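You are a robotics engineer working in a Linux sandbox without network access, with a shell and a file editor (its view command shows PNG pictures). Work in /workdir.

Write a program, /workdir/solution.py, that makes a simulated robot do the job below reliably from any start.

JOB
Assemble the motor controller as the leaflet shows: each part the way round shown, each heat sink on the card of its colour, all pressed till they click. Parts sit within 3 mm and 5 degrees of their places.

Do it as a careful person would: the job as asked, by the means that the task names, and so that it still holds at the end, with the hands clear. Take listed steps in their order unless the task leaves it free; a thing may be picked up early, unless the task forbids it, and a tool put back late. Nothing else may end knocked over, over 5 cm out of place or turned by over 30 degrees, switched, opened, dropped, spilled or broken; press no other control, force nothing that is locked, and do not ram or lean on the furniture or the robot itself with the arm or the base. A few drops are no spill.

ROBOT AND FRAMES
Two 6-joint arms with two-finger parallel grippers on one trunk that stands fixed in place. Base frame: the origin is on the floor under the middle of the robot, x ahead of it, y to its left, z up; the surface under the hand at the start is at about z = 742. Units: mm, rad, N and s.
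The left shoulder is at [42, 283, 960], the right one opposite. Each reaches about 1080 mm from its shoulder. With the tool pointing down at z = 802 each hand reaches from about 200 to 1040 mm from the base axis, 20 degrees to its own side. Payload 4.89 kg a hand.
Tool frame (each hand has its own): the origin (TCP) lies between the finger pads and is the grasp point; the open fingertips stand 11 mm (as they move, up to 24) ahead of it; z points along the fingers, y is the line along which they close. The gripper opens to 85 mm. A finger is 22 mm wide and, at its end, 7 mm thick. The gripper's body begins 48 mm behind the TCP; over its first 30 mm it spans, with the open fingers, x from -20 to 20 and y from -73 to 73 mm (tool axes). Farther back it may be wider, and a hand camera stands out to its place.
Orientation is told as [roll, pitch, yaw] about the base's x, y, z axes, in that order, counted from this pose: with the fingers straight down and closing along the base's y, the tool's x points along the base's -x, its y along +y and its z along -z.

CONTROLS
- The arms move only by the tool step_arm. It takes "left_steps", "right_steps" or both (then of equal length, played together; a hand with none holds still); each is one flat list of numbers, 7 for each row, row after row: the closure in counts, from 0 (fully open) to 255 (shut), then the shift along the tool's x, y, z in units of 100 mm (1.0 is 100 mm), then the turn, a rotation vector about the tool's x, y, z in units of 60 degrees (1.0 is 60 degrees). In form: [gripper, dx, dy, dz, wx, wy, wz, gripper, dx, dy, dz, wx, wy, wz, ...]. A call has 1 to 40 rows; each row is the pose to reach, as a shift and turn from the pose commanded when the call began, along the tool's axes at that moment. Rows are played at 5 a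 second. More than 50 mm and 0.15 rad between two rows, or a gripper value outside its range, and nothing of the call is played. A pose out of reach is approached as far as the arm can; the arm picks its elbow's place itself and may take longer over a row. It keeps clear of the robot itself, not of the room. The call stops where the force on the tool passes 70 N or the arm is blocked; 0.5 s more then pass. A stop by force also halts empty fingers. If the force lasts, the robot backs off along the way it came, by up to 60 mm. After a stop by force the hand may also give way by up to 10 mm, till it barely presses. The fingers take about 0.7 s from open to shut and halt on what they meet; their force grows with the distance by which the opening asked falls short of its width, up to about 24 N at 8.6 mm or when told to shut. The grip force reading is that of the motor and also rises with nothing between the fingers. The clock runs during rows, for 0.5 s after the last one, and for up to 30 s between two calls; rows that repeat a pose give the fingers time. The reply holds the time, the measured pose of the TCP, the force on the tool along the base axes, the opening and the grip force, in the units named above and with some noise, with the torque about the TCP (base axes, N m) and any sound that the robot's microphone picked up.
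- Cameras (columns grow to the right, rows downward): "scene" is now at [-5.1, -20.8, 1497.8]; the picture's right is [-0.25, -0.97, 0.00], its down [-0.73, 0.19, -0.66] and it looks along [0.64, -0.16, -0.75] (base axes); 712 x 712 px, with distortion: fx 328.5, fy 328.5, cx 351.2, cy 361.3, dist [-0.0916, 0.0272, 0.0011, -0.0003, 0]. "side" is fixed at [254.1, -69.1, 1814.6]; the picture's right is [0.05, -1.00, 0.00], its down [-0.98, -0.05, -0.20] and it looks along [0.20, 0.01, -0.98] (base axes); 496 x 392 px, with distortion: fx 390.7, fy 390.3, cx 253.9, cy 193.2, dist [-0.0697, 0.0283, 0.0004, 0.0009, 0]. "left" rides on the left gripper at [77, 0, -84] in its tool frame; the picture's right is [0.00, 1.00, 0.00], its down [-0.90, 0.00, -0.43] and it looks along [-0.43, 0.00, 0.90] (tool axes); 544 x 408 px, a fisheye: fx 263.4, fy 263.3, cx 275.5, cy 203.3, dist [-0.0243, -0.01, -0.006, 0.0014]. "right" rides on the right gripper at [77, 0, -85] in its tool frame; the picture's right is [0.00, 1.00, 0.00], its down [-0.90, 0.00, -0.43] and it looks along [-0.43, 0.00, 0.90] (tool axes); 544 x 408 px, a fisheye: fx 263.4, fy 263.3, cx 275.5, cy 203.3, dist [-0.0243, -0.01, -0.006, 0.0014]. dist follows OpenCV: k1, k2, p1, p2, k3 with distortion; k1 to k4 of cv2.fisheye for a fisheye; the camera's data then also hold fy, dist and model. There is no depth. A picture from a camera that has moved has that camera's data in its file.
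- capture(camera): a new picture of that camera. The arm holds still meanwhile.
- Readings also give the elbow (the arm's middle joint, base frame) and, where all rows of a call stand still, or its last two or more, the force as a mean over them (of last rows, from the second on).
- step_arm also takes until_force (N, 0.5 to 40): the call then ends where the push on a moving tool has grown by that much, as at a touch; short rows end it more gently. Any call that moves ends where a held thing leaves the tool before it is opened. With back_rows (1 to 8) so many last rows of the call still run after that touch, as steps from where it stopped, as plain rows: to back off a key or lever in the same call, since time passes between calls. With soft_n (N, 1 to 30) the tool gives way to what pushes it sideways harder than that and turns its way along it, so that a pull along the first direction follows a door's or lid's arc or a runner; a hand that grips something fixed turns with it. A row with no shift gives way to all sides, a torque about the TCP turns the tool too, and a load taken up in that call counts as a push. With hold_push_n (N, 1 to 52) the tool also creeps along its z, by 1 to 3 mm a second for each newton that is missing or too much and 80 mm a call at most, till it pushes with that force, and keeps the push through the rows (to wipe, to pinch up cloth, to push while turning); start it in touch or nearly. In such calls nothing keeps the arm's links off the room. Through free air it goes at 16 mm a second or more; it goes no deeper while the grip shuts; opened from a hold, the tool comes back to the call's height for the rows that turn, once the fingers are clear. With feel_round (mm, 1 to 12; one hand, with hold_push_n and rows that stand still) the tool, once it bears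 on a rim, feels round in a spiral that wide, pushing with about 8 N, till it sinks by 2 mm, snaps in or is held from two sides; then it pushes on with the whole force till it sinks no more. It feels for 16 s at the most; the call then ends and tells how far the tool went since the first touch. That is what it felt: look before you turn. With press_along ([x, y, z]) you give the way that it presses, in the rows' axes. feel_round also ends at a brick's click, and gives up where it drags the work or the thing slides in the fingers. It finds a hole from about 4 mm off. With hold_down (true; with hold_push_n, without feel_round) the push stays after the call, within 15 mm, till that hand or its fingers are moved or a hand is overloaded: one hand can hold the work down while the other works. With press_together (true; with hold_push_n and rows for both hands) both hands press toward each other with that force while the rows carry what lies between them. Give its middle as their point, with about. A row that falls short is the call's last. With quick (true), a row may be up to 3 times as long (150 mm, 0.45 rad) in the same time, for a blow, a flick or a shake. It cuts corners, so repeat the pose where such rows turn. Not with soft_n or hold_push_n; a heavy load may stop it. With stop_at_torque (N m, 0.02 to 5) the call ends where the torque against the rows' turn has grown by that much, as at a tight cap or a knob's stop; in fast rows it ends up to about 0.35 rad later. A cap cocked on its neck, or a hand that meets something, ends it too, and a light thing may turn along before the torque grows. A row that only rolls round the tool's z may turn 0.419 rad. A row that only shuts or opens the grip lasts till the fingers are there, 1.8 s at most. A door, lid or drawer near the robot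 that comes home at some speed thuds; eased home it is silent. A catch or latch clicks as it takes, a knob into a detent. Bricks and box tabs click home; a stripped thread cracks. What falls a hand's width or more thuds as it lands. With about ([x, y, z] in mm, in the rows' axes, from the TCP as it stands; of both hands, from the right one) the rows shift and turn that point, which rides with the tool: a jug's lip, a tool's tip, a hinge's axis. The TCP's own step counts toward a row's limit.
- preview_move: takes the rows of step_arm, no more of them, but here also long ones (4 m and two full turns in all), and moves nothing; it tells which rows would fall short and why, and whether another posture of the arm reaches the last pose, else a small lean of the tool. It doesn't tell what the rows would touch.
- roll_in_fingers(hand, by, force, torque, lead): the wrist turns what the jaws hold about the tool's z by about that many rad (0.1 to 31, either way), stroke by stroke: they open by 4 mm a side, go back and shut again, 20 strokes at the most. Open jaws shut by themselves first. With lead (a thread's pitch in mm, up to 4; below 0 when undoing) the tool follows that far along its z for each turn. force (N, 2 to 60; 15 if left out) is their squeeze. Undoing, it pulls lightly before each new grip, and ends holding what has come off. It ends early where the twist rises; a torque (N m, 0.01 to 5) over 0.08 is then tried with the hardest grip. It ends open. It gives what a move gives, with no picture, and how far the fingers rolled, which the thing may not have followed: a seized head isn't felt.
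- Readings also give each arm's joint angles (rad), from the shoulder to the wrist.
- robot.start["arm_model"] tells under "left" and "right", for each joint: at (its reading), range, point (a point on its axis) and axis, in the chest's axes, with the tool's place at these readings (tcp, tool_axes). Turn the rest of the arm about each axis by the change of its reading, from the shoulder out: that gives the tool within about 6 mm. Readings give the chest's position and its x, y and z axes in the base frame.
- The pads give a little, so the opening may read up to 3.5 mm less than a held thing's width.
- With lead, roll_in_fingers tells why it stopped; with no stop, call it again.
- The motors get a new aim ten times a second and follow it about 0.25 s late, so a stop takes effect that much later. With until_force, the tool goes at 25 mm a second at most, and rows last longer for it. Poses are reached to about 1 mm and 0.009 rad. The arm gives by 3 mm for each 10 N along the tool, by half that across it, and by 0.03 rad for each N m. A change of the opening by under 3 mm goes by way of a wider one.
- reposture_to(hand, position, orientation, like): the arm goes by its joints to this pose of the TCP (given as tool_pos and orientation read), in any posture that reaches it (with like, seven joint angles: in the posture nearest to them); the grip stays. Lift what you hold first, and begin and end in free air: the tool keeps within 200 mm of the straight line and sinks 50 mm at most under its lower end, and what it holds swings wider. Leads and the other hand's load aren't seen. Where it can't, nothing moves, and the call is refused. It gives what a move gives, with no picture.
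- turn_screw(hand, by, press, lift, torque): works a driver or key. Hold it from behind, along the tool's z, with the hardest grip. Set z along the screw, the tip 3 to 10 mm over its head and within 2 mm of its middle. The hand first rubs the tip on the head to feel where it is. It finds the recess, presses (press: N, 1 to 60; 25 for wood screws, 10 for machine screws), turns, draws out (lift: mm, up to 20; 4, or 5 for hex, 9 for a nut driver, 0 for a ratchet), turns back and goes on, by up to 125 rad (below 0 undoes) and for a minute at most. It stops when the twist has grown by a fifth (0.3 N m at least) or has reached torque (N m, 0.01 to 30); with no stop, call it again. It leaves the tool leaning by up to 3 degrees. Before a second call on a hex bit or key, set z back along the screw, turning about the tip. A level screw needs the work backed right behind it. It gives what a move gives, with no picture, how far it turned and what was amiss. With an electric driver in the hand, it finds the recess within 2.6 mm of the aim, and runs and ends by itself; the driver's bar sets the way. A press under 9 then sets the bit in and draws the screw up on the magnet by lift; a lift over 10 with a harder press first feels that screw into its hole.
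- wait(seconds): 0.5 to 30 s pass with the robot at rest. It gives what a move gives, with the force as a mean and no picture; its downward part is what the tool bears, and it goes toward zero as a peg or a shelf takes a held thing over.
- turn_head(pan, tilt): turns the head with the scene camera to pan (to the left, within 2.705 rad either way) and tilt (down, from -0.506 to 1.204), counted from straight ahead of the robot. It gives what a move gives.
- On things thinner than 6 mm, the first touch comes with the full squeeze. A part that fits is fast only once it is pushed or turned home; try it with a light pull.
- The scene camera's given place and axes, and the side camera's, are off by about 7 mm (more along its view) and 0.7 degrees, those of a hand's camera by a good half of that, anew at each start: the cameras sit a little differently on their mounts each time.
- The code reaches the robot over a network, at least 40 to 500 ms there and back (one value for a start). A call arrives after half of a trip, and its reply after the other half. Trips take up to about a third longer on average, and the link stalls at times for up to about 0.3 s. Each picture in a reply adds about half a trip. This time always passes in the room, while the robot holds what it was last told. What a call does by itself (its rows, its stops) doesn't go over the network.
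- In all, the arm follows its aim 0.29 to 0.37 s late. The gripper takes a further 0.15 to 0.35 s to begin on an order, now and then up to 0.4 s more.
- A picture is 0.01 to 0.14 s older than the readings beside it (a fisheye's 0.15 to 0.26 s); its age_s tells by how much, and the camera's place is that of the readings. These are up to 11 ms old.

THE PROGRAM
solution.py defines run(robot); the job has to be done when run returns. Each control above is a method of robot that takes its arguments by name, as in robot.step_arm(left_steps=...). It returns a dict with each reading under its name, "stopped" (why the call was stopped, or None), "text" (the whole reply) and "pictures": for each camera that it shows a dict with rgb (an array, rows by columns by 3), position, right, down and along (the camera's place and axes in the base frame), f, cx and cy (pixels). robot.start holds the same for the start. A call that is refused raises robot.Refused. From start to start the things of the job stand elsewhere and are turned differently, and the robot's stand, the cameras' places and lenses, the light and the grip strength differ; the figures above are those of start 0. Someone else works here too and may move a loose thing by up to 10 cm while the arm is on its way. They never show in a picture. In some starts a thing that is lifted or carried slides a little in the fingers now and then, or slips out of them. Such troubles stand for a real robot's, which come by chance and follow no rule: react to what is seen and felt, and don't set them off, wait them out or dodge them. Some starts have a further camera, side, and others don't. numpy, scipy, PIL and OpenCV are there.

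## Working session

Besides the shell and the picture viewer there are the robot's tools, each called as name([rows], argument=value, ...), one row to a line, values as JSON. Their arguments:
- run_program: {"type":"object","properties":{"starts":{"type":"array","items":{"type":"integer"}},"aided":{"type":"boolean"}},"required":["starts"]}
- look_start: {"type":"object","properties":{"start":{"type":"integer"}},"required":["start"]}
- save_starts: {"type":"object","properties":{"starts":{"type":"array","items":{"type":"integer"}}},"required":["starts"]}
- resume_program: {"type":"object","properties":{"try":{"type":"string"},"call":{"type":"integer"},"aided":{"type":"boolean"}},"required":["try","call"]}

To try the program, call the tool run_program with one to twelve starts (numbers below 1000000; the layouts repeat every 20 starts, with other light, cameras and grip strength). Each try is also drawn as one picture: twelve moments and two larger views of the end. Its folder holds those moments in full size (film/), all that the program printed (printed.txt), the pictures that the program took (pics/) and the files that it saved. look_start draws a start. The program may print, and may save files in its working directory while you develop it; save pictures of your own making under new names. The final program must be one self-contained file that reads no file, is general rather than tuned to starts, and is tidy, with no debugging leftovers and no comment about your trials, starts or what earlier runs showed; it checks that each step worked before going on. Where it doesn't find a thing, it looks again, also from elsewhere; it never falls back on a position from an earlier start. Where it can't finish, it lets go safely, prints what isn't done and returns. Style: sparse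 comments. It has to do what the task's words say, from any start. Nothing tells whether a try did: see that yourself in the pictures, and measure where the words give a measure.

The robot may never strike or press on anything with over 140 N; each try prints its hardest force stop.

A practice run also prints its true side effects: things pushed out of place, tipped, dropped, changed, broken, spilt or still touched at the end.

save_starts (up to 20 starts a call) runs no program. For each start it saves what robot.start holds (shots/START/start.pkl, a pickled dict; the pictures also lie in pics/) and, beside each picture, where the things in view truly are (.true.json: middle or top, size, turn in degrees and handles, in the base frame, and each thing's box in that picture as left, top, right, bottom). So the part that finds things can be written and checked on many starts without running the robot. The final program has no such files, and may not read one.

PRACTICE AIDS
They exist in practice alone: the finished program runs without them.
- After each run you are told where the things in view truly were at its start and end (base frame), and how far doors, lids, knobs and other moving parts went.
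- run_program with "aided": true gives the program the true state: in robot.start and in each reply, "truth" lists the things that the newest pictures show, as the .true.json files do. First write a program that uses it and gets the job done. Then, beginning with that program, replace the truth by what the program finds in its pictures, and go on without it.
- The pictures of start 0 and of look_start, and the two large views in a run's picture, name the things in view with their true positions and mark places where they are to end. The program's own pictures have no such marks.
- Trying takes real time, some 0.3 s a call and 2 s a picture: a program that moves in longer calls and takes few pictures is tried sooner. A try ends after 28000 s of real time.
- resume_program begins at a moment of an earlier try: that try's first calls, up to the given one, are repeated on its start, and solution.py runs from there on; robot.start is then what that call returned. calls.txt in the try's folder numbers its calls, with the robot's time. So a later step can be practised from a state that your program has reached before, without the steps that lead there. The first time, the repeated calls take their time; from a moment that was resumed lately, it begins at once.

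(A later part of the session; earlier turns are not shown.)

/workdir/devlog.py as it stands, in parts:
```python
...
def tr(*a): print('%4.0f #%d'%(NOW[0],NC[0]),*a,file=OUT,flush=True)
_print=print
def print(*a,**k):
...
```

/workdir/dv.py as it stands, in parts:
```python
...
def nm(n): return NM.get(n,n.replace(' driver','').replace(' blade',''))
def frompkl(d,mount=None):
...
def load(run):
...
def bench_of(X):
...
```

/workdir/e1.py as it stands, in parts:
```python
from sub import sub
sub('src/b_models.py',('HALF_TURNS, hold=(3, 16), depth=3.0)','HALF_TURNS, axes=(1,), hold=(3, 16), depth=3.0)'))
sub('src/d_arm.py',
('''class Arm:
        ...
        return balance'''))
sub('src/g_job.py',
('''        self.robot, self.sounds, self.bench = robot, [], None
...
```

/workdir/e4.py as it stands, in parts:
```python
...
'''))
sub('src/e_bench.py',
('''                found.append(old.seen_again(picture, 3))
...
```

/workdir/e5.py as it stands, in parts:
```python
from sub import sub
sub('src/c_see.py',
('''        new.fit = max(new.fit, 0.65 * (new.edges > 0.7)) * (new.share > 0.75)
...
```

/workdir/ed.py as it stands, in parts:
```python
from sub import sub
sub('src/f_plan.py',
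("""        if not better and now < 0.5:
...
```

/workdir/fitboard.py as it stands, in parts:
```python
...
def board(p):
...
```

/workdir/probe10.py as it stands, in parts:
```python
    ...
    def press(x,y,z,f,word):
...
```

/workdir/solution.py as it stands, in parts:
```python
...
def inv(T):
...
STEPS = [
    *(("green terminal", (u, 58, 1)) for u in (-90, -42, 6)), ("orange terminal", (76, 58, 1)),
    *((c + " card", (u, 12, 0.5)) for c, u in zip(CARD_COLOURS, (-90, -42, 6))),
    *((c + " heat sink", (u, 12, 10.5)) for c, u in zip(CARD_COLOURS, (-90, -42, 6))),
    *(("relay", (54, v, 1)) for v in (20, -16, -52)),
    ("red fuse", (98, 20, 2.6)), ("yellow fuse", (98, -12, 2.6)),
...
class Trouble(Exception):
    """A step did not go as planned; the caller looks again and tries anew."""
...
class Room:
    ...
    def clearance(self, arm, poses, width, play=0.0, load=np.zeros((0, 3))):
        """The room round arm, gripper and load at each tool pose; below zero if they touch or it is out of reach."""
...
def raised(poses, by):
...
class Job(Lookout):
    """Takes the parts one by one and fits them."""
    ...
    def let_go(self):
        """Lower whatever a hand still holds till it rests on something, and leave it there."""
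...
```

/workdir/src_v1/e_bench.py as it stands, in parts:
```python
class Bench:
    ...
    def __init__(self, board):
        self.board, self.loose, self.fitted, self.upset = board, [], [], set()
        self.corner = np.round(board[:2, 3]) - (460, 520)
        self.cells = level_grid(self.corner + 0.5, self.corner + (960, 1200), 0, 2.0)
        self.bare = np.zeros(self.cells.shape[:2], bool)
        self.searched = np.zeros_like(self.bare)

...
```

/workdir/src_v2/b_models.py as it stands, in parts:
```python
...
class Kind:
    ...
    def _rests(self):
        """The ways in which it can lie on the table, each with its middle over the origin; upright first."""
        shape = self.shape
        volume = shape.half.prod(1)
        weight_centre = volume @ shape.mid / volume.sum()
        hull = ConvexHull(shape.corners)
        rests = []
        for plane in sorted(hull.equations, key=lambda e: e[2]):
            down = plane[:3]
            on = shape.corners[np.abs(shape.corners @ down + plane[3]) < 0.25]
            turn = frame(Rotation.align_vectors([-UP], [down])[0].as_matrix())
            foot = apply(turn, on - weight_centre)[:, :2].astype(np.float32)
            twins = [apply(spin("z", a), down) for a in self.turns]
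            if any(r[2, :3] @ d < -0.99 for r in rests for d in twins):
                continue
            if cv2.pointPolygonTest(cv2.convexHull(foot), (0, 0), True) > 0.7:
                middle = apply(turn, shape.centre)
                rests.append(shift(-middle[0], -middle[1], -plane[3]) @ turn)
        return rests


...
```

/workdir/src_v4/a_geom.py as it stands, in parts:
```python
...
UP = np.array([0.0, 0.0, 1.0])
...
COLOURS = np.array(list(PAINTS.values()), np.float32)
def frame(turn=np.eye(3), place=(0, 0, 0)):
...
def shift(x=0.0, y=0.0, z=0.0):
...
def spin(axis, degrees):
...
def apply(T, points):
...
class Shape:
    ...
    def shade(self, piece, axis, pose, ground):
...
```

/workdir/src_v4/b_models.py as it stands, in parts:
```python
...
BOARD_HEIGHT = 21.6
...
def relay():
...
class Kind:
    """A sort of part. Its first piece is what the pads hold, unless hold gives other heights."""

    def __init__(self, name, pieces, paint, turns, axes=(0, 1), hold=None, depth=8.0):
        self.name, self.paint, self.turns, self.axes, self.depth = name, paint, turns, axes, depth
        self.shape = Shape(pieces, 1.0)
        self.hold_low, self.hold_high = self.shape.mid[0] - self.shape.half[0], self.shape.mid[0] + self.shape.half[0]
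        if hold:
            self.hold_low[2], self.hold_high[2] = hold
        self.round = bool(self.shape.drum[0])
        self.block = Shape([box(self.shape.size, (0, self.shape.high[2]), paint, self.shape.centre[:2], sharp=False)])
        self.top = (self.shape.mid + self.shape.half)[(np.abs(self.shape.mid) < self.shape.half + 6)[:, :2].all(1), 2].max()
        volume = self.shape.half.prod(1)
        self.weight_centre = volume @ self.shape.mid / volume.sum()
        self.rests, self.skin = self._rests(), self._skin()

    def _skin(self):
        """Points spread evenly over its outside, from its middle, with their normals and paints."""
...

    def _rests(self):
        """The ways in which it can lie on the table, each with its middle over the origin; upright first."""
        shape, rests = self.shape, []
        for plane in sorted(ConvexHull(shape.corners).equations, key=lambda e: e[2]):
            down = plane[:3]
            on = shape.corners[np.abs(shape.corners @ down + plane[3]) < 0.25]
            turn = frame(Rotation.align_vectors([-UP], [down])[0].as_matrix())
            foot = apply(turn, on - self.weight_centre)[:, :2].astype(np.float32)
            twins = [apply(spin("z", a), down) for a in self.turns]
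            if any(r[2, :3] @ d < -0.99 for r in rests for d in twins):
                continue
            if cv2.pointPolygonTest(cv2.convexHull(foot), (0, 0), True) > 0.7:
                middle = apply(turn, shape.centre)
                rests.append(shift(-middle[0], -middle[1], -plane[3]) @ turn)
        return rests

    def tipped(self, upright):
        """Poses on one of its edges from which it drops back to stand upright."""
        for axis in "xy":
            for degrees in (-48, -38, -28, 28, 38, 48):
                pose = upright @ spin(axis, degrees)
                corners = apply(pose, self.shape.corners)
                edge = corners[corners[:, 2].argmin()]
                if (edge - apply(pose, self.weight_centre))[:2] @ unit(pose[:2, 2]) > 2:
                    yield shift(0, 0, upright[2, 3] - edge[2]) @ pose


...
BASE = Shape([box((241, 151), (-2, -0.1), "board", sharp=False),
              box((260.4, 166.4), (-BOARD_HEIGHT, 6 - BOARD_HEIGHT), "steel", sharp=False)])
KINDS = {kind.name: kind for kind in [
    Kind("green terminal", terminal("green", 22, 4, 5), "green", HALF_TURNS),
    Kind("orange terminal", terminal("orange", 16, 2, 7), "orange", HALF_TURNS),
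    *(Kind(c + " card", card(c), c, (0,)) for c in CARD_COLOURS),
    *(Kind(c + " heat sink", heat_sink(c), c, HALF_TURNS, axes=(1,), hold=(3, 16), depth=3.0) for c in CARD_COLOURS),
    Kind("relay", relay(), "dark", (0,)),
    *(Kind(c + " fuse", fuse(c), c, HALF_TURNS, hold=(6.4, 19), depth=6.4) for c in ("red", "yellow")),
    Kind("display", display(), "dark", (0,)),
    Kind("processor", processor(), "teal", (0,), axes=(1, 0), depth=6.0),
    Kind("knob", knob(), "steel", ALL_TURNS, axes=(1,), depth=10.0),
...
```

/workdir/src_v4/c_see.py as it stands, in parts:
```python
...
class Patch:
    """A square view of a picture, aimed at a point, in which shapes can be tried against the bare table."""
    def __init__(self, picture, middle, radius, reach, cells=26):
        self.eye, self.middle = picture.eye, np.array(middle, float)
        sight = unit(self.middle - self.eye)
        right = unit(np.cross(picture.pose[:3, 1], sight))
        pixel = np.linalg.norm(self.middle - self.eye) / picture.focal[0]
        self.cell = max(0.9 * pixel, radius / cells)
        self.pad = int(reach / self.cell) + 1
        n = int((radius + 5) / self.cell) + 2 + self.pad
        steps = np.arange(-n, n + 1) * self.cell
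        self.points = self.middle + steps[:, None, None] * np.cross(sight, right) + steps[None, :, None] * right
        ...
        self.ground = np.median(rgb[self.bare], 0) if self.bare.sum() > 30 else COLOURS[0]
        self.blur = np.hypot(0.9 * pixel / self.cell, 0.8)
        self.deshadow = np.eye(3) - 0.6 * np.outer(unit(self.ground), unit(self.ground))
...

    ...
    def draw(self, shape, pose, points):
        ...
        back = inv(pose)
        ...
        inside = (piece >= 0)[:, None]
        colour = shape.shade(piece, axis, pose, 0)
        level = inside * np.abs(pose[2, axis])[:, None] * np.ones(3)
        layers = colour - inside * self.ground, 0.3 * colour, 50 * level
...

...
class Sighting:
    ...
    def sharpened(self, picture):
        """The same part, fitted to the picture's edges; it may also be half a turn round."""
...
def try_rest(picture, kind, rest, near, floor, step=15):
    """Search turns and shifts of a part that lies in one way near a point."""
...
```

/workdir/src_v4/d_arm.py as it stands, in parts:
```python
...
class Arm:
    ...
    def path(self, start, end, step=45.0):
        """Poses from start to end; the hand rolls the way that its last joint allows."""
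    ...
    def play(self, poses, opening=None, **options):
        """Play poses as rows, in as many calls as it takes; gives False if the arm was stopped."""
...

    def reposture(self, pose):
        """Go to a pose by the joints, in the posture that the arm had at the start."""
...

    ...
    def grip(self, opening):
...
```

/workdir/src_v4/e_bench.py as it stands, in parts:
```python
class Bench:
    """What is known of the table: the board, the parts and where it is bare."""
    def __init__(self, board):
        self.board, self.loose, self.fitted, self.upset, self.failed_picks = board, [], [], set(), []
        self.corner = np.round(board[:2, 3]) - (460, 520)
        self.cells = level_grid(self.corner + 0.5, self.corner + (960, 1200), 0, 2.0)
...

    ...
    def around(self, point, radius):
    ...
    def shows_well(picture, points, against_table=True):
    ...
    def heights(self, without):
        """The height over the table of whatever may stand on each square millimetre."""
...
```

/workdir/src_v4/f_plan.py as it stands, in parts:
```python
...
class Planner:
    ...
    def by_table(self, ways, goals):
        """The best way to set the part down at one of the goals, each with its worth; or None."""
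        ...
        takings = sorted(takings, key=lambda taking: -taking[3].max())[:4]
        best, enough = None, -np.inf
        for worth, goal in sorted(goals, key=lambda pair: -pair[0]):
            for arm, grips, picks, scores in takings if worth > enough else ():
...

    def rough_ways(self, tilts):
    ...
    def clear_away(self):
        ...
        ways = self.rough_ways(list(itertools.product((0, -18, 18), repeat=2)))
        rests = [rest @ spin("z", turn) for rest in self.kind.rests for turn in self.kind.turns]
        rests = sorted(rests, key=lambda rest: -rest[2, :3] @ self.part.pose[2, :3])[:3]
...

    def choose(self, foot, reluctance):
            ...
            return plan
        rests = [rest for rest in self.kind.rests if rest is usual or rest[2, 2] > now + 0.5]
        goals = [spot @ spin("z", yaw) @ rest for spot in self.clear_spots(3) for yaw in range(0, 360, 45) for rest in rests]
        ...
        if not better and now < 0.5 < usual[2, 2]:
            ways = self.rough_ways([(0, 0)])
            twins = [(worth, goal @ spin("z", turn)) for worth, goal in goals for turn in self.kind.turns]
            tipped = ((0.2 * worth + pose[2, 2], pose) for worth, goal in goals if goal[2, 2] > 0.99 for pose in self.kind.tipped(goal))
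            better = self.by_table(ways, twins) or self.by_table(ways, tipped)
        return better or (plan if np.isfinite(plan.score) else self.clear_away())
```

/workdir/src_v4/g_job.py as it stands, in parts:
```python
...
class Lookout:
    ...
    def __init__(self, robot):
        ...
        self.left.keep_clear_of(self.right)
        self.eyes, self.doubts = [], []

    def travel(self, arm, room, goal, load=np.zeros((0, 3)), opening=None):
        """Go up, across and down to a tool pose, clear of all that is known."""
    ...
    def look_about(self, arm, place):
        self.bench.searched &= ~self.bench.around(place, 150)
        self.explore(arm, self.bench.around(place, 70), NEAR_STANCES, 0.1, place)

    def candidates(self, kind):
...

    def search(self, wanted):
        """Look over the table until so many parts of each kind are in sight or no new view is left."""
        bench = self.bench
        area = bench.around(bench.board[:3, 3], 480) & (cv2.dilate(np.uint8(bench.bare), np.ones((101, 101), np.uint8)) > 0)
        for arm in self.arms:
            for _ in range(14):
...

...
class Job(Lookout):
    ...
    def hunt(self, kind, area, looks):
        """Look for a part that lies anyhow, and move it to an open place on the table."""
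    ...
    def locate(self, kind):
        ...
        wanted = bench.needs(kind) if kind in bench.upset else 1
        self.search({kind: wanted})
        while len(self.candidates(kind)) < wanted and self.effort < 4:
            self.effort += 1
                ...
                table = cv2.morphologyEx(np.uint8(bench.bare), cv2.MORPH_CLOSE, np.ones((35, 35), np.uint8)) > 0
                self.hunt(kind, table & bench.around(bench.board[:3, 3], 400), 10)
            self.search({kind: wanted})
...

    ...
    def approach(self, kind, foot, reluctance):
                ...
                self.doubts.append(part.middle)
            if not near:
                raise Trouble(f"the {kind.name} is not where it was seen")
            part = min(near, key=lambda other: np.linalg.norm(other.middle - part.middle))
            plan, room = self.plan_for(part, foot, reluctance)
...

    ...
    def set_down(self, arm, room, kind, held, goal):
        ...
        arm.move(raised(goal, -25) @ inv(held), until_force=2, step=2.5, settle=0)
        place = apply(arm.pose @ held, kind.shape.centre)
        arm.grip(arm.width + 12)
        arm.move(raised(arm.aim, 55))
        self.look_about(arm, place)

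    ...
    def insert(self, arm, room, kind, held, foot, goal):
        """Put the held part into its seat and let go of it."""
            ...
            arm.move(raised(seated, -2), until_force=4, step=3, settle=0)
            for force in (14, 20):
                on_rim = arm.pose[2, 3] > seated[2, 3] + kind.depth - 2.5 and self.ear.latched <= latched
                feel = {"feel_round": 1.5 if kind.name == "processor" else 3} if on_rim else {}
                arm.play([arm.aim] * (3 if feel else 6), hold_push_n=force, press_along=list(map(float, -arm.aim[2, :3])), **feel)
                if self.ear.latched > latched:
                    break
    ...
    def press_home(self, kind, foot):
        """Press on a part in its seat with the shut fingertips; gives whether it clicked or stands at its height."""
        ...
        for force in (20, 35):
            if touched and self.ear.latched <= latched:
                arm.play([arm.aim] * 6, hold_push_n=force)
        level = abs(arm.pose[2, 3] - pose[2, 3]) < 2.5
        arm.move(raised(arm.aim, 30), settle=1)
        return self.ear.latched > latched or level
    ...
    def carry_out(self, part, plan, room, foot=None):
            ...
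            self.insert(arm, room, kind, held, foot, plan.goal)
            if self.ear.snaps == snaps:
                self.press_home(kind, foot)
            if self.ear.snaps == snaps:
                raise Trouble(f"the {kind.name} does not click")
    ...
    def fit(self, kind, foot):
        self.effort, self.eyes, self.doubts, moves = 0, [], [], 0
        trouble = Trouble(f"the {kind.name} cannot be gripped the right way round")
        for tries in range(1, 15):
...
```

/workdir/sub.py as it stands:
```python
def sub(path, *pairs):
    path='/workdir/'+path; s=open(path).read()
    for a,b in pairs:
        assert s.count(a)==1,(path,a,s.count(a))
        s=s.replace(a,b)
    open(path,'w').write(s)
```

View /workdir/o.png

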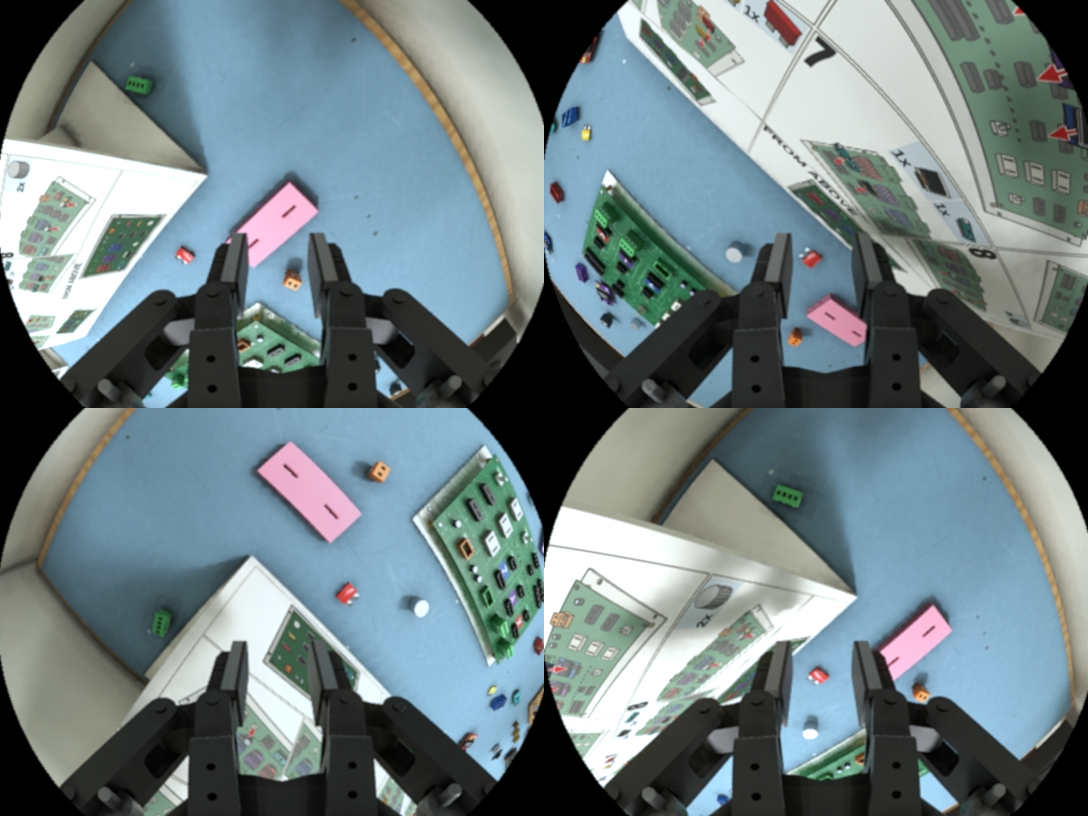

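```bash
cd /workdir && python - <<'EOF'
from sub import sub
sub('src/b_models.py',
 ('''    """A sort of part. Its first piece is what the pads hold, unless hold gives other heights."""

    def __init__(self, name, pieces, paint, turns, axes=(0, 1), hold=None, depth=8.0):
        self.name, self.paint, self.turns, self.axes, self.depth = name, paint, turns, axes, depth
''','''    """A sort of part. Its first piece is what the pads hold, unless hold gives other heights.

    A stiff one clicks before it is all the way down, and gets a further press.
    """

    def __init__(self, name, pieces, paint, turns, axes=(0, 1), hold=None, depth=8.0, stiff=False):
        self.name, self.paint, self.turns, self.axes, self.depth, self.stiff = name, paint, turns, axes, depth, stiff
'''),
 ('Kind("relay", relay(), "dark", (0,)),','Kind("relay", relay(), "dark", (0,), stiff=True),'),
 ('axes=(1, 0), depth=6.0),','axes=(1, 0), depth=6.0, stiff=True),'),
 ('        self.rests, self.skin = self._rests(), self._skin()\n',
  '        self.rests, self.skin = self._rests(), self._skin()\n        self.steady_rests = [rest for rest in self.rests if rest is self.rests[0] or self._steadiness(rest) > 15]\n'),
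 ('''    def _rests(self):''','''    def _steadiness(self, pose):
        """How many degrees it may be tilted from a pose on the table before it falls over."""
        corners, centre = apply(pose, self.shape.corners), apply(pose, self.weight_centre)
        foot = np.float32((corners - centre)[corners[:, 2] < 0.25, :2])
        return np.degrees(np.arctan2(cv2.pointPolygonTest(cv2.convexHull(foot), (0, 0), True), centre[2]))

    def _rests(self):'''),
 ('''        shape, rests = self.shape, []
        for plane in sorted(ConvexHull(shape.corners).equations, key=lambda e: e[2]):
            down = plane[:3]
            on = shape.corners[np.abs(shape.corners @ down + plane[3]) < 0.25]
            turn = frame(Rotation.align_vectors([-UP], [down])[0].as_matrix())
            foot = apply(turn, on - self.weight_centre)[:, :2].astype(np.float32)
            twins = [apply(spin("z", a), down) for a in self.turns]
            if any(r[2, :3] @ d < -0.99 for r in rests for d in twins):
                continue
            if cv2.pointPolygonTest(cv2.convexHull(foot), (0, 0), True) > 0.7:
                middle = apply(turn, shape.centre)
                rests.append(shift(-middle[0], -middle[1], -plane[3]) @ turn)
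        return rests
''','''        rests = []
        for plane in sorted(ConvexHull(self.shape.corners).equations, key=lambda e: e[2]):
            turn = frame(Rotation.align_vectors([-UP], [plane[:3]])[0].as_matrix())
            pose = shift(*-apply(turn, self.shape.centre)[:2], -plane[3]) @ turn
            twins = [apply(spin("z", a), plane[:3]) for a in self.turns]
            if not any(rest[2, :3] @ down < -0.99 for rest in rests for down in twins) and self._steadiness(pose) > 2:
                rests.append(pose)
        return rests
'''),
 ('for degrees in (-48, -38, -28, 28, 38, 48):','for degrees in np.outer((28, 38, 48, 58, 67, 76), (-1, 1)).flat:'),
 ('"""Poses on one of its edges from which it drops back to stand upright."""','"""Poses on one of its edges from which it falls toward upright."""'),
)
EOF
python - <<'EOF'
import sys; sys.path.insert(0,'/workdir')
from dv import *
for n,k in KINDS.items():
    if 'purple' in n or 'blue' in n or 'yellow' in n: continue
    print(n,[(tuple(np.round(r[2,:3],2).tolist()),round(k._steadiness(r))) for r in k.rests],len(k.steady_rests),[int(round(np.degrees(np.arccos(p[2,2])))) for p in k.tipped(k.rests[0])])
EOF
```

```text
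green terminal [((0.0, 0.0, 1.0), 21), ((-1.0, 0.0, 0.0), 18), ((0.0, 1.0, 0.0), 29), ((0.0, -0.02, -1.0), 13)] 3 [28, 28]
orange terminal [((0.0, 0.0, 1.0), 21), ((-1.0, 0.0, 0.0), 25), ((0.0, 1.0, 0.0), 29), ((-0.03, 0.0, -1.0), 14)] 3 []
red card [((0.0, 0.0, 1.0), 44), ((0.0, -0.92, 0.38), 6), ((0.0, -0.98, -0.2), 8), ((0.0, 0.07, -1.0), 42)] 2 [28, 28, 38, 38, 48, 48, 58, 76, 76, 28, 28, 38, 38, 58, 58, 67, 67, 76, 76]
red heat sink [((0.0, 0.0, 1.0), 53), ((1.0, 0.0, 0.0), 27), ((0.0, 1.0, 0.0), 37), ((-0.0, 0.0, -1.0), 50)] 4 [28, 28, 38, 38, 28, 28, 38, 38, 48, 48]
relay [((0.0, 0.0, 1.0), 16), ((-1.0, 0.0, 0.0), 36), ((0.0, 1.0, 0.0), 50), ((0.0, -1.0, 0.0), 50), ((1.0, 0.0, 0.0), 36), ((0.0, 0.03, -1.0), 23)] 6 []
red fuse [((0.0, 1.0, 0.05), 70), ((-1.0, 0.0, 0.02), 13), ((-0.0, 0.0, -1.0), 21)] 2 [115, 125, 135, 87, 87, 88, 88, 88, 88, 88, 88, 89, 89, 89, 89]
display [((0.0, 0.0, 1.0), 42), ((0.9, 0.0, 0.43), 3), ((-0.9, 0.0, 0.43), 3), ((0.0, 0.97, 0.26), 14), ((0.0, -0.97, 0.26), 14), ((-0.0, 0.0, -1.0), 71)] 2 [28, 28, 38, 38, 48, 76, 76, 28, 28, 38, 38, 67, 67, 76, 76]
processor [((0.0, 0.0, 1.0), 43), ((0.0, 0.99, 0.15), 9), ((0.0, -0.99, 0.15), 9), ((0.0, -1.0, 0.0), 10), ((0.0, 1.0, 0.0), 10), ((-0.07, 0.0, -1.0), 36)] 2 [28, 28, 28, 28, 38, 38, 48, 48, 58, 67, 67, 76, 76]
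knob [((0.0, 0.0, 1.0), 48), ((0.0, 1.0, 0.0), 42), ((-0.0, 0.0, -1.0), 48)] 3 [28, 28, 38, 38, 28, 28, 38, 38]
```

```bash
cd /workdir && python - <<'EOF'
from sub import sub
sub('src/b_models.py',('self._steadiness(pose) > 2:','self._steadiness(pose) > 1.5:'))
sub('src/e_bench.py',
 ('''        self.board, self.loose, self.fitted, self.upset, self.failed_picks = board, [], [], set(), []
''','''        self.board, self.loose, self.fitted, self.upset = board, [], [], set()
        self.failed_picks, self.set_downs = [], []
'''))
sub('src/f_plan.py',
 ('''        best, enough = None, -np.inf
''','''        goals = [(worth - 0.4 * sum(goal[2, :3] @ tried[2, :3] > 0.995 for tried in self.bench.set_downs), goal)
                 for worth, goal in goals]
        best, enough = None, -np.inf
'''),
 ('''        rests = [rest for rest in self.kind.rests if rest is usual or rest[2, 2] > now + 0.5]''',
  '''        rests = [rest for rest in self.kind.steady_rests if rest is usual or rest[2, 2] > now + 0.5]'''),
 ('''            ways = self.rough_ways([(0, 0)])
''','''            rough = self.rough_ways([(0, 0)])
'''),
 ('''            tipped = ((0.2 * worth + pose[2, 2], pose) for worth, goal in goals if goal[2, 2] > 0.99 for pose in self.kind.tipped(goal))
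            better = self.by_table(ways, twins) or self.by_table(ways, tipped)
''','''            upright = sorted((pair for pair in goals if pair[1][2, 2] > 0.99), key=lambda pair: -pair[0])[:16]
            tipped = [(0.1 * worth + pose[2, 2], pose) for worth, goal in upright for pose in self.kind.tipped(goal)]
            better = self.by_table(rough, twins) or self.by_table(self.ways, tipped) or self.by_table(rough, tipped)
'''),
 ('''rests = [rest @ spin("z", turn) for rest in self.kind.rests for turn in self.kind.turns]''',
  '''rests = [rest @ spin("z", turn) for rest in self.kind.steady_rests for turn in self.kind.turns]'''))
sub('src/g_job.py',
 ('''            for force in (14, 20):
                on_rim = arm.pose[2, 3] > seated[2, 3] + kind.depth - 2.5 and self.ear.latched <= latched
                feel = {"feel_round": 1.5 if kind.name == "processor" else 3} if on_rim else {}
                arm.play([arm.aim] * (3 if feel else 6), hold_push_n=force, press_along=list(map(float, -arm.aim[2, :3])), **feel)
''','''            arm.push(8)
            for force in (14, 20):
                on_rim = arm.pose[2, 3] > seated[2, 3] + kind.depth - 2.5 and self.ear.latched <= latched
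                arm.push(force, on_rim * (1.5 if kind.name == "processor" else 3))
'''),
 ('''            if touched and self.ear.latched <= latched:
                arm.play([arm.aim] * 6, hold_push_n=force)
        level = abs(arm.pose[2, 3] - pose[2, 3]) < 2.5
''','''            if touched and (kind.stiff or self.ear.latched <= latched):
                arm.push(force)
        level = touched and -4 < arm.pose[2, 3] - pose[2, 3] < 2.5
'''),
 ('''            if self.ear.snaps == snaps:
                self.press_home(kind, foot)
''','''            if self.ear.snaps == snaps or kind.stiff:
                self.press_home(kind, foot)
'''),
 ('''        place = apply(arm.pose @ held, kind.shape.centre)
        arm.grip(arm.width + 12)
''','''        place = apply(arm.pose @ held, kind.shape.centre)
        self.bench.set_downs.append(goal)
        arm.grip(arm.width + 12)
'''),
 ('''        self.effort, self.eyes, self.doubts, moves = 0, [], [], 0
''','''        self.effort, self.eyes, self.doubts, self.bench.set_downs, moves = 0, [], [], [], 0
'''))
sub('src/d_arm.py',
 ('''    def reposture(self, pose):''','''    def push(self, force, feel=0):
        """Press straight down; with feel, search so far round for the hole."""
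        options = {"feel_round": feel} if feel else {}
        down = [float(part) for part in -self.aim[2, :3]]
        self.play([self.aim] * (3 if feel else 6), hold_push_n=force, press_along=down, **options)

    def reposture(self, pose):'''))
EOF
grep -n "TROUBLE\|stray\|suspects" runs/036_start118/trace.txt | head -40; sed -n 1,200p runs/036_start118/trace.txt | grep -n -A60 "slipped" | cut -c1-170 | head -90
```

```text
108: 399 #163 >> TROUBLE stopped on the way: stopped in row 34 (right hand): the held thing left the tool; the commanded pose
144: 622 #239 pic 58 suspects right  
145: 634 #241 pic 59 suspects right  
146: 645 #243 pic 60 suspects right  
147: 645 #243 suspects blue card [array([ 645.5, -173.5,  770.1]), array([ 617.5, -149.5,  770.1])]
152: 669 #251 stray [ 641.5 -175.5  775.1] [ 637.6 -168.4  775.5] [0.5 0.  0.9] fit 0.44
158: 692 #259 >> TROUBLE stopped on the way: stopped in row 21 (right hand): the held thing left the tool; the commanded pose
```

```bash
cd /workdir && python - <<'EOF'
from sub import sub
sub('src/g_job.py',
 ('''        self.eyes, self.doubts = [], []

    def travel''','''        self.eyes, self.doubts, self.last_place = [], [], None

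    def travel'''),
 ('''        self.bench.searched &= ~self.bench.around(place, 150)
''','''        self.last_place = place
        self.bench.searched &= ~self.bench.around(place, 150)
'''),
 ('''    def search(self, wanted):
        """Look over the table until so many parts of each kind are in sight or no new view is left."""
        bench = self.bench
        area = bench.around(bench.board[:3, 3], 480) & (cv2.dilate(np.uint8(bench.bare), np.ones((101, 101), np.uint8)) > 0)
''','''    def search(self, wanted, within=True):
        """Look over the table until so many parts of each kind are in sight or no new view is left."""
        bench = self.bench
        area = cv2.dilate(np.uint8(bench.bare), np.ones((101, 101), np.uint8)) > 0
        area &= bench.around(bench.board[:3, 3], 480) & within
'''),
 ('''        self.search({kind: wanted})
        while len''','''        if self.last_place is not None:
            nearby, self.last_place = bench.around(self.last_place, 140), None
            self.search({kind: wanted}, nearby)
            if len(self.candidates(kind)) < wanted:
                self.hunt(kind, nearby, 3)
        self.search({kind: wanted})
        while len'''),
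 ('self.hunt(kind, table & bench.around(bench.board[:3, 3], 400), 10)','self.hunt(kind, table & bench.around(bench.board[:3, 3], 480), 12)'),
 ('''            if not near:
                raise''','''            if not near:
                self.last_place = part.middle
                raise'''),
 ('''        self.effort, self.eyes, self.doubts, self.bench.set_downs, moves = 0, [], [], [], 0
''','''        self.effort, self.eyes, self.doubts, self.last_place = 0, [], [], None
        self.bench.set_downs, moves = [], 0
'''))
EOF
cat > t41.py <<'EOF'
from dv import *
LOG,X=load('036_start103'); b=bench_of(X); b.loose=[]
k=KINDS['green terminal']; P=np.array([896.7,-381.2,752])
for i in [85, 89, 94, 95, 96, 126]:
    pic=frompkl(LOG[i]); pic.backdrops=[]
    s=try_rest(pic,k,k.rests[0],P,b.table); s2=s.sharpened(pic)
    print(i,'fit %.2f -> %.2f e %.2f d %.0f'%(s.fit,s2.fit,s2.edges,s.distance),s.patch.ground,s.middle)
EOF
python t41.py; ls t*.py; head -30 t2[0-9].py | grep -n "shots" | head
```

```text
85 fit 0.55 -> 0.65 e 0.81 d 264 [ 72.2   95.18 103.33] [ 897.07 -382.03  752.24]
89 fit 0.06 -> 0.04 e 0.32 d 303 [128. 168. 192.] [ 892.99 -366.08  752.24]
94 fit 0.62 -> 0.62 e 0.67 d 273 [65.09 85.78 92.68] [ 896.45 -382.5   752.24]
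95 fit 0.49 -> 0.64 e 0.85 d 231 [67.2  88.36 94.78] [ 896.67 -381.21  752.24]
96 fit -0.09 -> -0.09 e 0.13 d 253 [69.77 91.47 98.87] [ 896.52 -359.11  752.24]
126 fit -0.33 -> -0.33 e 0.04 d 248 [128. 168. 192.] [ 915.61 -382.91  752.24]
t1.py
t10.py
t11.py
t12.py
t13.py
t14.py
t15.py
t16.py
t17.py
t18.py
t19.py
t2.py
t20.py
t21.py
t22.py
t23.py
t24.py
t25.py
t26.py
t27.py
t28.py
t29.py
t3.py
t30.py
t31.py
t32.py
t33.py
t34.py
t35.py
t36.py
t37.py
t38.py
t39.py
t4.py
t40.py
t41.py
t5.py
t6.py
t7.py
t8.py
t9.py
76:    t=json.load(open(f'shots/{n}/pics/000_scene.true.json')) if 0 else None
77:    f=glob.glob(f'shots/{n}/pics/*.true.json'); S={}
```

```bash
cd /workdir && cp src/c_see.py /tmp/c_see_old.py && python - <<'EOF'
from sub import sub
sub('src/c_see.py',
 ('''        self.blur = np.hypot''','''        self.light = min(1.1 * self.ground[1] / COLOURS[0, 1], 1)
        self.blur = np.hypot'''),
 ('''        colour = shape.shade(piece, axis, pose, 0)
        level = inside * np.abs(pose[2, axis])[:, None] * np.ones(3)''','''        colour = self.light * shape.shade(piece, axis, pose, 0)
        level = inside * np.abs(pose[2, axis])[:, None] * np.ones(3)'''))
EOF
python t41.py
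cat > t42.py <<'EOF'
# fit of true parts in survey pictures, with / without the shadow scaling
from dv import *
import collections
res=collections.defaultdict(list)
for run in sys.argv[1:]:
    LOG,X=load(run); table=X['board'][2,3]-BOARD_HEIGHT
    for d in LOG[:22]:
        if not d.get('truth') or d['tag']=='insert': continue
        pic=frompkl(d); pic.backdrops=[(BASE,X['board'])]
        for t in d['truth']:
            k=KINDS.get(nm(t['name'])); P=np.array(t['centre'],float)
            if k is None or P[2]>760 or not Bench.shows_well(pic,P+np.array([[-20,-20,0],[20,20,0],[-20,20,0],[20,-20,0]])).all(): continue
            pt=Patch(pic,P,k.shape.radius,5)
            if pt.light>0.97: continue
            out=[]
            for on in (0,1):
                oi=Patch.__init__
                def ini(s,*a,**kw):
                    oi(s,*a,**kw)
                    if not on: s.light=1
                Patch.__init__=ini
                out.append(try_rest(pic,k,k.rests[0],P,table).fit); Patch.__init__=oi
            res[k.paint].append((pt.light,*out))
for p,v in res.items():
    v=np.array(v); print(p,len(v),'mean',v.mean(0),'min',v.min(0),'dark',v[v[:,0]<.8].mean(0) if (v[:,0]<.8).any() else '', 'worse',(v[:,2]<v[:,1]-.05).sum(),'better',(v[:,2]>v[:,1]+.05).sum())
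EOF
time python t42.py 036_start101 036_start103 036_start104 036_start106 036_start108 036_start109 036_start111 036_start114
```

```text
85 fit -0.06 -> -0.07 e 0.08 d 273 [ 72.2   95.18 103.33] [ 903.52 -358.3   752.24]
89 fit 0.06 -> 0.04 e 0.32 d 303 [128. 168. 192.] [ 892.99 -366.08  752.24]
94 fit 0.62 -> 0.65 e 0.68 d 273 [65.09 85.78 92.68] [ 895.72 -381.79  752.24]
95 fit 0.51 -> 0.67 e 0.85 d 231 [67.2  88.36 94.78] [ 896.67 -381.21  752.24]
96 fit 0.05 -> 0.06 e 0.13 d 253 [69.77 91.47 98.87] [ 895.88 -359.74  752.24]
126 fit -0.33 -> -0.33 e 0.04 d 248 [128. 168. 192.] [ 915.61 -382.91  752.24]
green 20 mean [0.89 0.86 0.86] min [0.57 0.49 0.51] dark [0.74 0.78 0.79] worse 0 better 0
dark 18 mean [0.86 0.9  0.9 ] min [0.75 0.68 0.69] dark [0.78 0.92 0.92] worse 0 better 0
blue 13 mean [0.89 0.87 0.87] min [0.74 0.63 0.63] dark [0.76 0.9  0.91] worse 0 better 0
red 11 mean [0.88 0.82 0.82] min [0.69 0.49 0.49] dark [0.69 0.62 0.61] worse 0 better 0
orange 7 mean [0.93 0.93 0.93] min [0.88 0.89 0.89] dark  worse 0 better 0
purple 4 mean [0.89 0.7  0.7 ] min [0.78 0.2  0.23] dark [0.78 0.2  0.23] worse 0 better 0
teal 2 mean [0.95 0.77 0.77] min [0.94 0.7  0.71] dark  worse 0 better 0
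yellow 6 mean [0.92 0.6  0.6 ] min [0.87 0.43 0.43] dark  worse 0 better 0
real	0m45.644s
user	0m45.223s
sys	0m0.552s
```

```bash
cd /workdir && cp /tmp/c_see_old.py src/c_see.py && cat > devstress.py <<'EOF'

CAP=7000; DROPPED=set(); RNG=[None]; SKIP=[]
_insert=Job.insert
def insert(job,arm,room,kind,held,foot,goal):
    if foot in DROPPED: return _insert(job,arm,room,kind,held,foot,goal)
    DROPPED.add(foot)
    rng=RNG[0]=RNG[0] or np.random.default_rng(int(abs(job.bench.board[0,3])*1000))
    seat=goal@inv(held); path=arm.path(arm.aim,seat,10); P=path[min(int(rng.uniform(0,1.15)*len(path)),len(path)-1)]
    for _ in range(20):
        Q=P@spin('y',rng.uniform(-50,50))@spin('x',rng.uniform(-25,25)); Q=raised(Q,job.bench.table+rng.uniform(95,125)-Q[2,3])
        if Q[2,2]<-0.45 and room.clearance(arm,Q[None],arm.width+12)[0]>4: break
    else: Q=raised(P,job.bench.table+100-P[2,3])
    job.travel(arm,room,Q,apply(held,kind.shape.corners)); arm.grip(arm.width+12); arm.play([arm.aim]*4)
    tr('DROP',kind.name,Q[:3,3]); raise Trouble('dev drop')
Job.insert=insert
_fit0=Job.fit
def fit(job,kind,foot):
    t=NOW[0]
    try: _fit0(job,kind,foot); tr('RESULT ok',kind.name,'%.0f s'%(NOW[0]-t))
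    except Trouble as e:
        tr('RESULT FAILED',kind.name,e,'%.0f s'%(NOW[0]-t)); job.let_go()
        STEPS[:]=[s for s in STEPS if s!=(kind.name,foot) and s[0]!=kind.name.replace('card','heat sink')*('card' in kind.name)]
Job.fit=fit
def print(*a,**k):
    if 'file' in k: _print(*a,**k)
    else: tr('>>',*a)
EOF
cat src/[a-y]_*.py devlog.py devstress.py > solution.py; python -m pyflakes solution.py | head
```

```text
python3.13: No module named pyflakes
```

run_program(starts=[201,205], aided=true)

```text
start 201: the program ran to its end; ended at 7003 s after 2228 calls; force stops 0; side effects: mc relay1 is still touched; picture: runs/039_start201/film.png
truly, at the start (base frame, mm): red driver card middle [420.0, 2.0, 750.0], turned -81.0 degrees; red heat sink middle [669.0, 91.0, 750.0], turned 78.0 degrees; purple driver card middle [532.0, 53.0, 750.0], turned 104.0 degrees; purple heat sink middle [700.0, -47.0, 750.0], turned 58.0 degrees; blue driver card middle [436.0, -110.0, 750.0], turned -51.0 degrees; blue heat sink middle [494.0, -235.0, 750.0], turned -54.0 degrees; green terminal block middle [794.0, -305.0, 752.0], turned 117.0 degrees; green terminal block middle [447.0, -267.0, 752.0], turned -153.0 degrees; green terminal block middle [484.0, -468.0, 752.0], turned -53.0 degrees; orange terminal block middle [440.0, -339.0, 752.0], turned 168.0 degrees; black relay middle [602.0, -419.0, 756.0], turned 40.0 degrees; black relay middle [767.0, -366.0, 756.0], turned 6.0 degrees; black relay middle [411.0, -474.0, 756.0], turned 157.0 degrees; red blade fuse middle [819.0, -388.0, 744.0], turned -104.0 degrees; yellow blade fuse middle [505.0, -304.0, 744.0], turned 28.0 degrees; processor module middle [902.0, 29.0, 749.0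], turned 47.0 degrees
truly, at the end (base frame, mm): red driver card middle [627.0, -160.0, 772.0], turned -90.0 degrees; red heat sink middle [502.0, -35.0, 757.0], turned -96.0 degrees; purple driver card middle [627.0, -208.0, 772.0], turned -90.0 degrees; purple heat sink middle [501.0, 37.0, 752.0], turned -135.0 degrees; blue driver card middle [627.0, -256.0, 772.0], turned -90.0 degrees; blue heat sink middle [627.0, -256.0, 784.0], turned 90.0 degrees; green terminal block middle [673.0, -256.0, 775.0], turned -90.0 degrees; green terminal block middle [673.0, -160.0, 775.0], turned -90.0 degrees; green terminal block middle [673.0, -208.0, 775.0], turned 90.0 degrees; orange terminal block middle [673.0, -326.0, 775.0], turned 90.0 degrees; black relay middle [635.0, -304.0, 779.0], turned -90.0 degrees; black relay middle [426.0, -80.0, 821.0], turned -135.0 degrees; black relay middle [599.0, -304.0, 779.0], turned -90.0 degrees; red blade fuse middle [819.0, -388.0, 744.0], turned -104.0 degrees; yellow blade fuse middle [505.0, -304.0, 744.0], turned 28.0 degrees; processor module middle [902.0, 29.0, 749.0], turned 47.0 degrees
ravel
    arm.go(goal)
    ~~~~~~^^^^^^
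  File "solution.py", line 855, in go
    if not self.move(*stops, **options):
           ~~~~~~~~~^^^^^^^^^^^^^^^^^^^
  File "solution.py", line 850, in move
    return self.play(poses[1:] + poses[-1:] * settle, opening, **options)
           ~~~~~~~~~^^^^^^^^^^^^^^^^^^^^^^^^^^^^^^^^^^^^^^^^^^^^^^^^^^^^^
  File "solution.py", line 837, in play
    self.read(self.robot.step_arm(**{self.side + "_steps": rows}, **options))
              ~~~~~~~~~~~~~~~~~~~^^^^^^^^^^^^^^^^^^^^^^^^^^^^^^^^^^^^^^^^^^^
  File "solution.py", line 1909, in f
    if NOW[0]>CAP: raise RuntimeError('dev cap')
                   ^^^^^^^^^^^^^^^^^^^^^^^^^^^^^
RuntimeError: dev cap

start 205: the program ran to its end; ended at 7017 s after 1832 calls; force stops 0; side effects: none; picture: runs/039_start205/film.png
truly, at the start (base frame, mm): red driver card middle [711.0, 82.0, 750.0], turned 175.0 degrees; red heat sink middle [719.0, 14.0, 750.0], turned -29.0 degrees; purple driver card middle [422.0, -88.0, 750.0], turned 117.0 degrees; purple heat sink middle [427.0, -206.0, 750.0], turned -93.0 degrees; blue driver card middle [770.0, -149.0, 750.0], turned 40.0 degrees; blue heat sink middle [533.0, 130.0, 750.0], turned -68.0 degrees; green terminal block middle [466.0, -21.0, 752.0], turned 146.0 degrees; green terminal block middle [744.0, -522.0, 752.0], turned -134.0 degrees; green terminal block middle [402.0, -332.0, 752.0], turned -136.0 degrees; orange terminal block middle [531.0, -349.0, 752.0], turned -10.0 degrees; black relay middle [580.0, -371.0, 756.0], turned -16.0 degrees; black relay middle [737.0, -210.0, 756.0], turned -15.0 degrees; black relay middle [650.0, -447.0, 756.0], turned 91.0 degrees; red blade fuse middle [785.0, -263.0, 744.0], turned -154.0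 degrees; yellow blade fuse middle [364.0, -223.0, 744.0], turned -135.0 degrees; processor module middle [490.0, -98.0, 749.0], turned 156.0 degrees
truly, at the end (base frame, mm): red driver card middle [627.0, -60.0, 772.0], turned -89.0 degrees; red heat sink middle [627.0, -60.0, 784.0], turned -90.0 degrees; purple driver card middle [627.0, -108.0, 773.0], turned -90.0 degrees; purple heat sink middle [627.0, -108.0, 784.0], turned 90.0 degrees; blue driver card middle [627.0, -156.0, 773.0], turned -90.0 degrees; blue heat sink middle [627.0, -156.0, 784.0], turned 90.0 degrees; green terminal block middle [673.0, -60.0, 775.0], turned 90.0 degrees; green terminal block middle [662.0, -207.0, 770.0], turned -59.0 degrees; green terminal block middle [673.0, -108.0, 775.0], turned 90.0 degrees; orange terminal block middle [673.0, -226.0, 775.0], turned 90.0 degrees; black relay middle [635.0, -204.0, 779.0], turned -90.0 degrees; black relay middle [604.0, -184.0, 777.0], turned 84.0 degrees; black relay middle [451.0, -39.0, 750.0], turned 10.0 degrees; red blade fuse middle [785.0, -263.0, 744.0], turned -154.0 degrees; yellow blade fuse middle [70.0, -183.0, 48.0], turned -152.0 degrees; processor module middle [471.0, -130.0, 748.0], turned 155.0 degrees
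move
    return self.play(poses[1:] + poses[-1:] * settle, opening, **options)
           ~~~~~~~~~^^^^^^^^^^^^^^^^^^^^^^^^^^^^^^^^^^^^^^^^^^^^^^^^^^^^^
  File "solution.py", line 843, in play
    return self.play(self.path(self.aim, poses[40]) + poses[41:], **options)
           ~~~~~~~~~^^^^^^^^^^^^^^^^^^^^^^^^^^^^^^^^^^^^^^^^^^^^^^^^^^^^^^^^
  File "solution.py", line 837, in play
    self.read(self.robot.step_arm(**{self.side + "_steps": rows}, **options))
              ~~~~~~~~~~~~~~~~~~~^^^^^^^^^^^^^^^^^^^^^^^^^^^^^^^^^^^^^^^^^^^
  File "solution.py", line 1909, in f
    if NOW[0]>CAP: raise RuntimeError('dev cap')
                   ^^^^^^^^^^^^^^^^^^^^^^^^^^^^^
RuntimeError: dev cap
```

```bash
cd /workdir; for s in 201 205; do echo == $s; grep -E "RESULT|DROP|end cpu" runs/039_start$s/trace.txt | cut -c1-150; done; ls -la --time-style=full-iso runs/039_start201/trace.txt runs/039_start205/trace.txt; free -m; ps aux --sort=-%cpu | head -5 | cut -c1-200
```

```text
== 201
 165 #52 DROP green terminal [ 697.6 -188.8  865.4]
 223 #79 RESULT ok green terminal 86 s
 252 #92 DROP green terminal [ 655.7 -231.4  861.4]
 358 #133 RESULT ok green terminal 136 s
 433 #164 DROP green terminal [ 673.8 -255.7  842.2]
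 565 #219 RESULT ok green terminal 206 s
 594 #233 DROP orange terminal [ 546.7 -332.6  839.2]
 722 #288 RESULT ok orange terminal 157 s
 811 #323 RESULT ok red card 90 s
 846 #335 DROP purple card [ 597.8 -124.   850.7]
 960 #374 RESULT ok purple card 149 s
 986 #386 DROP blue card [ 458.6 -127.5  852. ]
1096 #426 RESULT ok blue card 136 s
1121 #438 DROP red heat sink [638.5 -93.3 852.4]
2524 #880 RESULT FAILED red heat sink the red heat sink is not where it was seen 1429 s
2550 #892 DROP purple heat sink [ 643.3 -171.1  843.9]
6053 #1904 RESULT FAILED purple heat sink the purple heat sink is not where it was seen 3529 s
6080 #1917 DROP blue heat sink [ 589.4 -249.8  838.6]
6174 #1959 RESULT ok blue heat sink 121 s
6199 #1971 DROP relay [ 740.5 -353.   845. ]
6276 #2001 RESULT ok relay 102 s
6505 #2065 DROP relay [ 478.4 -166.5  840.1]
6846 #2173 RESULT ok relay 570 s
6959 #2216 DROP relay [ 487.2 -179.4  859.4]
    try: _fit0(job,kind,foot); tr('RESULT ok',kind.name,'%.0f s'%(NOW[0]-t))
7003 #2228 end cpu 2566
== 205
 104 #33 DROP green terminal [671.5 -60.  851.3]
 198 #73 RESULT ok green terminal 124 s
 276 #106 DROP green terminal [393.   -3.2 843.4]
 468 #181 RESULT ok green terminal 270 s
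 542 #214 DROP green terminal [ 671.7 -156.   847.2]
1786 #535 RESULT FAILED green terminal no green terminal is in sight 1319 s
1824 #547 DROP orange terminal [ 628.  -265.4  837.5]
3204 #867 RESULT ok orange terminal 1418 s
3241 #884 DROP red card [636.7 -43.3 859.7]
3347 #911 RESULT ok red card 135 s
3384 #926 DROP purple card [469.3 -92.  837.4]
3501 #966 RESULT ok purple card 154 s
3531 #978 DROP blue card [ 716.  -151.8  859.8]
3725 #1035 RESULT ok blue card 224 s
3748 #1047 DROP red heat sink [709.6  10.  860.9]
3795 #1068 RESULT ok red heat sink 70 s
3819 #1080 DROP purple heat sink [ 592.2 -124.2  851.5]
4339 #1252 RESULT ok purple heat sink 544 s
4373 #1270 DROP blue heat sink [605.7 -92.2 858.4]
4458 #1307 RESULT ok blue heat sink 110 s
4484 #1318 DROP relay [ 662.4 -205.4  844.3]
4707 #1379 RESULT ok relay 249 s
4746 #1393 DROP relay [ 600.9 -214.9  843. ]
    try: _fit0(job,kind,foot); tr('RESULT ok',kind.name,'%.0f s'%(NOW[0]-t))
7017 #1832 end cpu 3225
-rw-r--r-- 1 agent agent 71803 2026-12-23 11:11:47.557187432 +0000 runs/039_start201/trace.txt
-rw-r--r-- 1 agent agent 55317 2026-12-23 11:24:20.909153600 +0000 runs/039_start205/trace.txt
               total        used        free      shared  buff/cache   available
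Mem:            3984         262        3784          13         122        3722
Swap:              0           0           0
USER       PID %CPU %MEM    VSZ   RSS TTY      STAT START   TIME COMMAND
root         1  0.4  0.3  66788 14356 ?        S<Ll Dec22   4:29 /process_api --firecracker-init --addr 0.0.0.0:2024 --max-ws-buffer-size 32768 --block-local-connections --log-vsock-port 5002 --contro
root      6609  0.3  0.0      0     0 ?        I    03:04   1:49 [kdamond.0]
root        51  0.0  0.0      0     0 ?        S    Dec22   0:29 [kswapd0]
```

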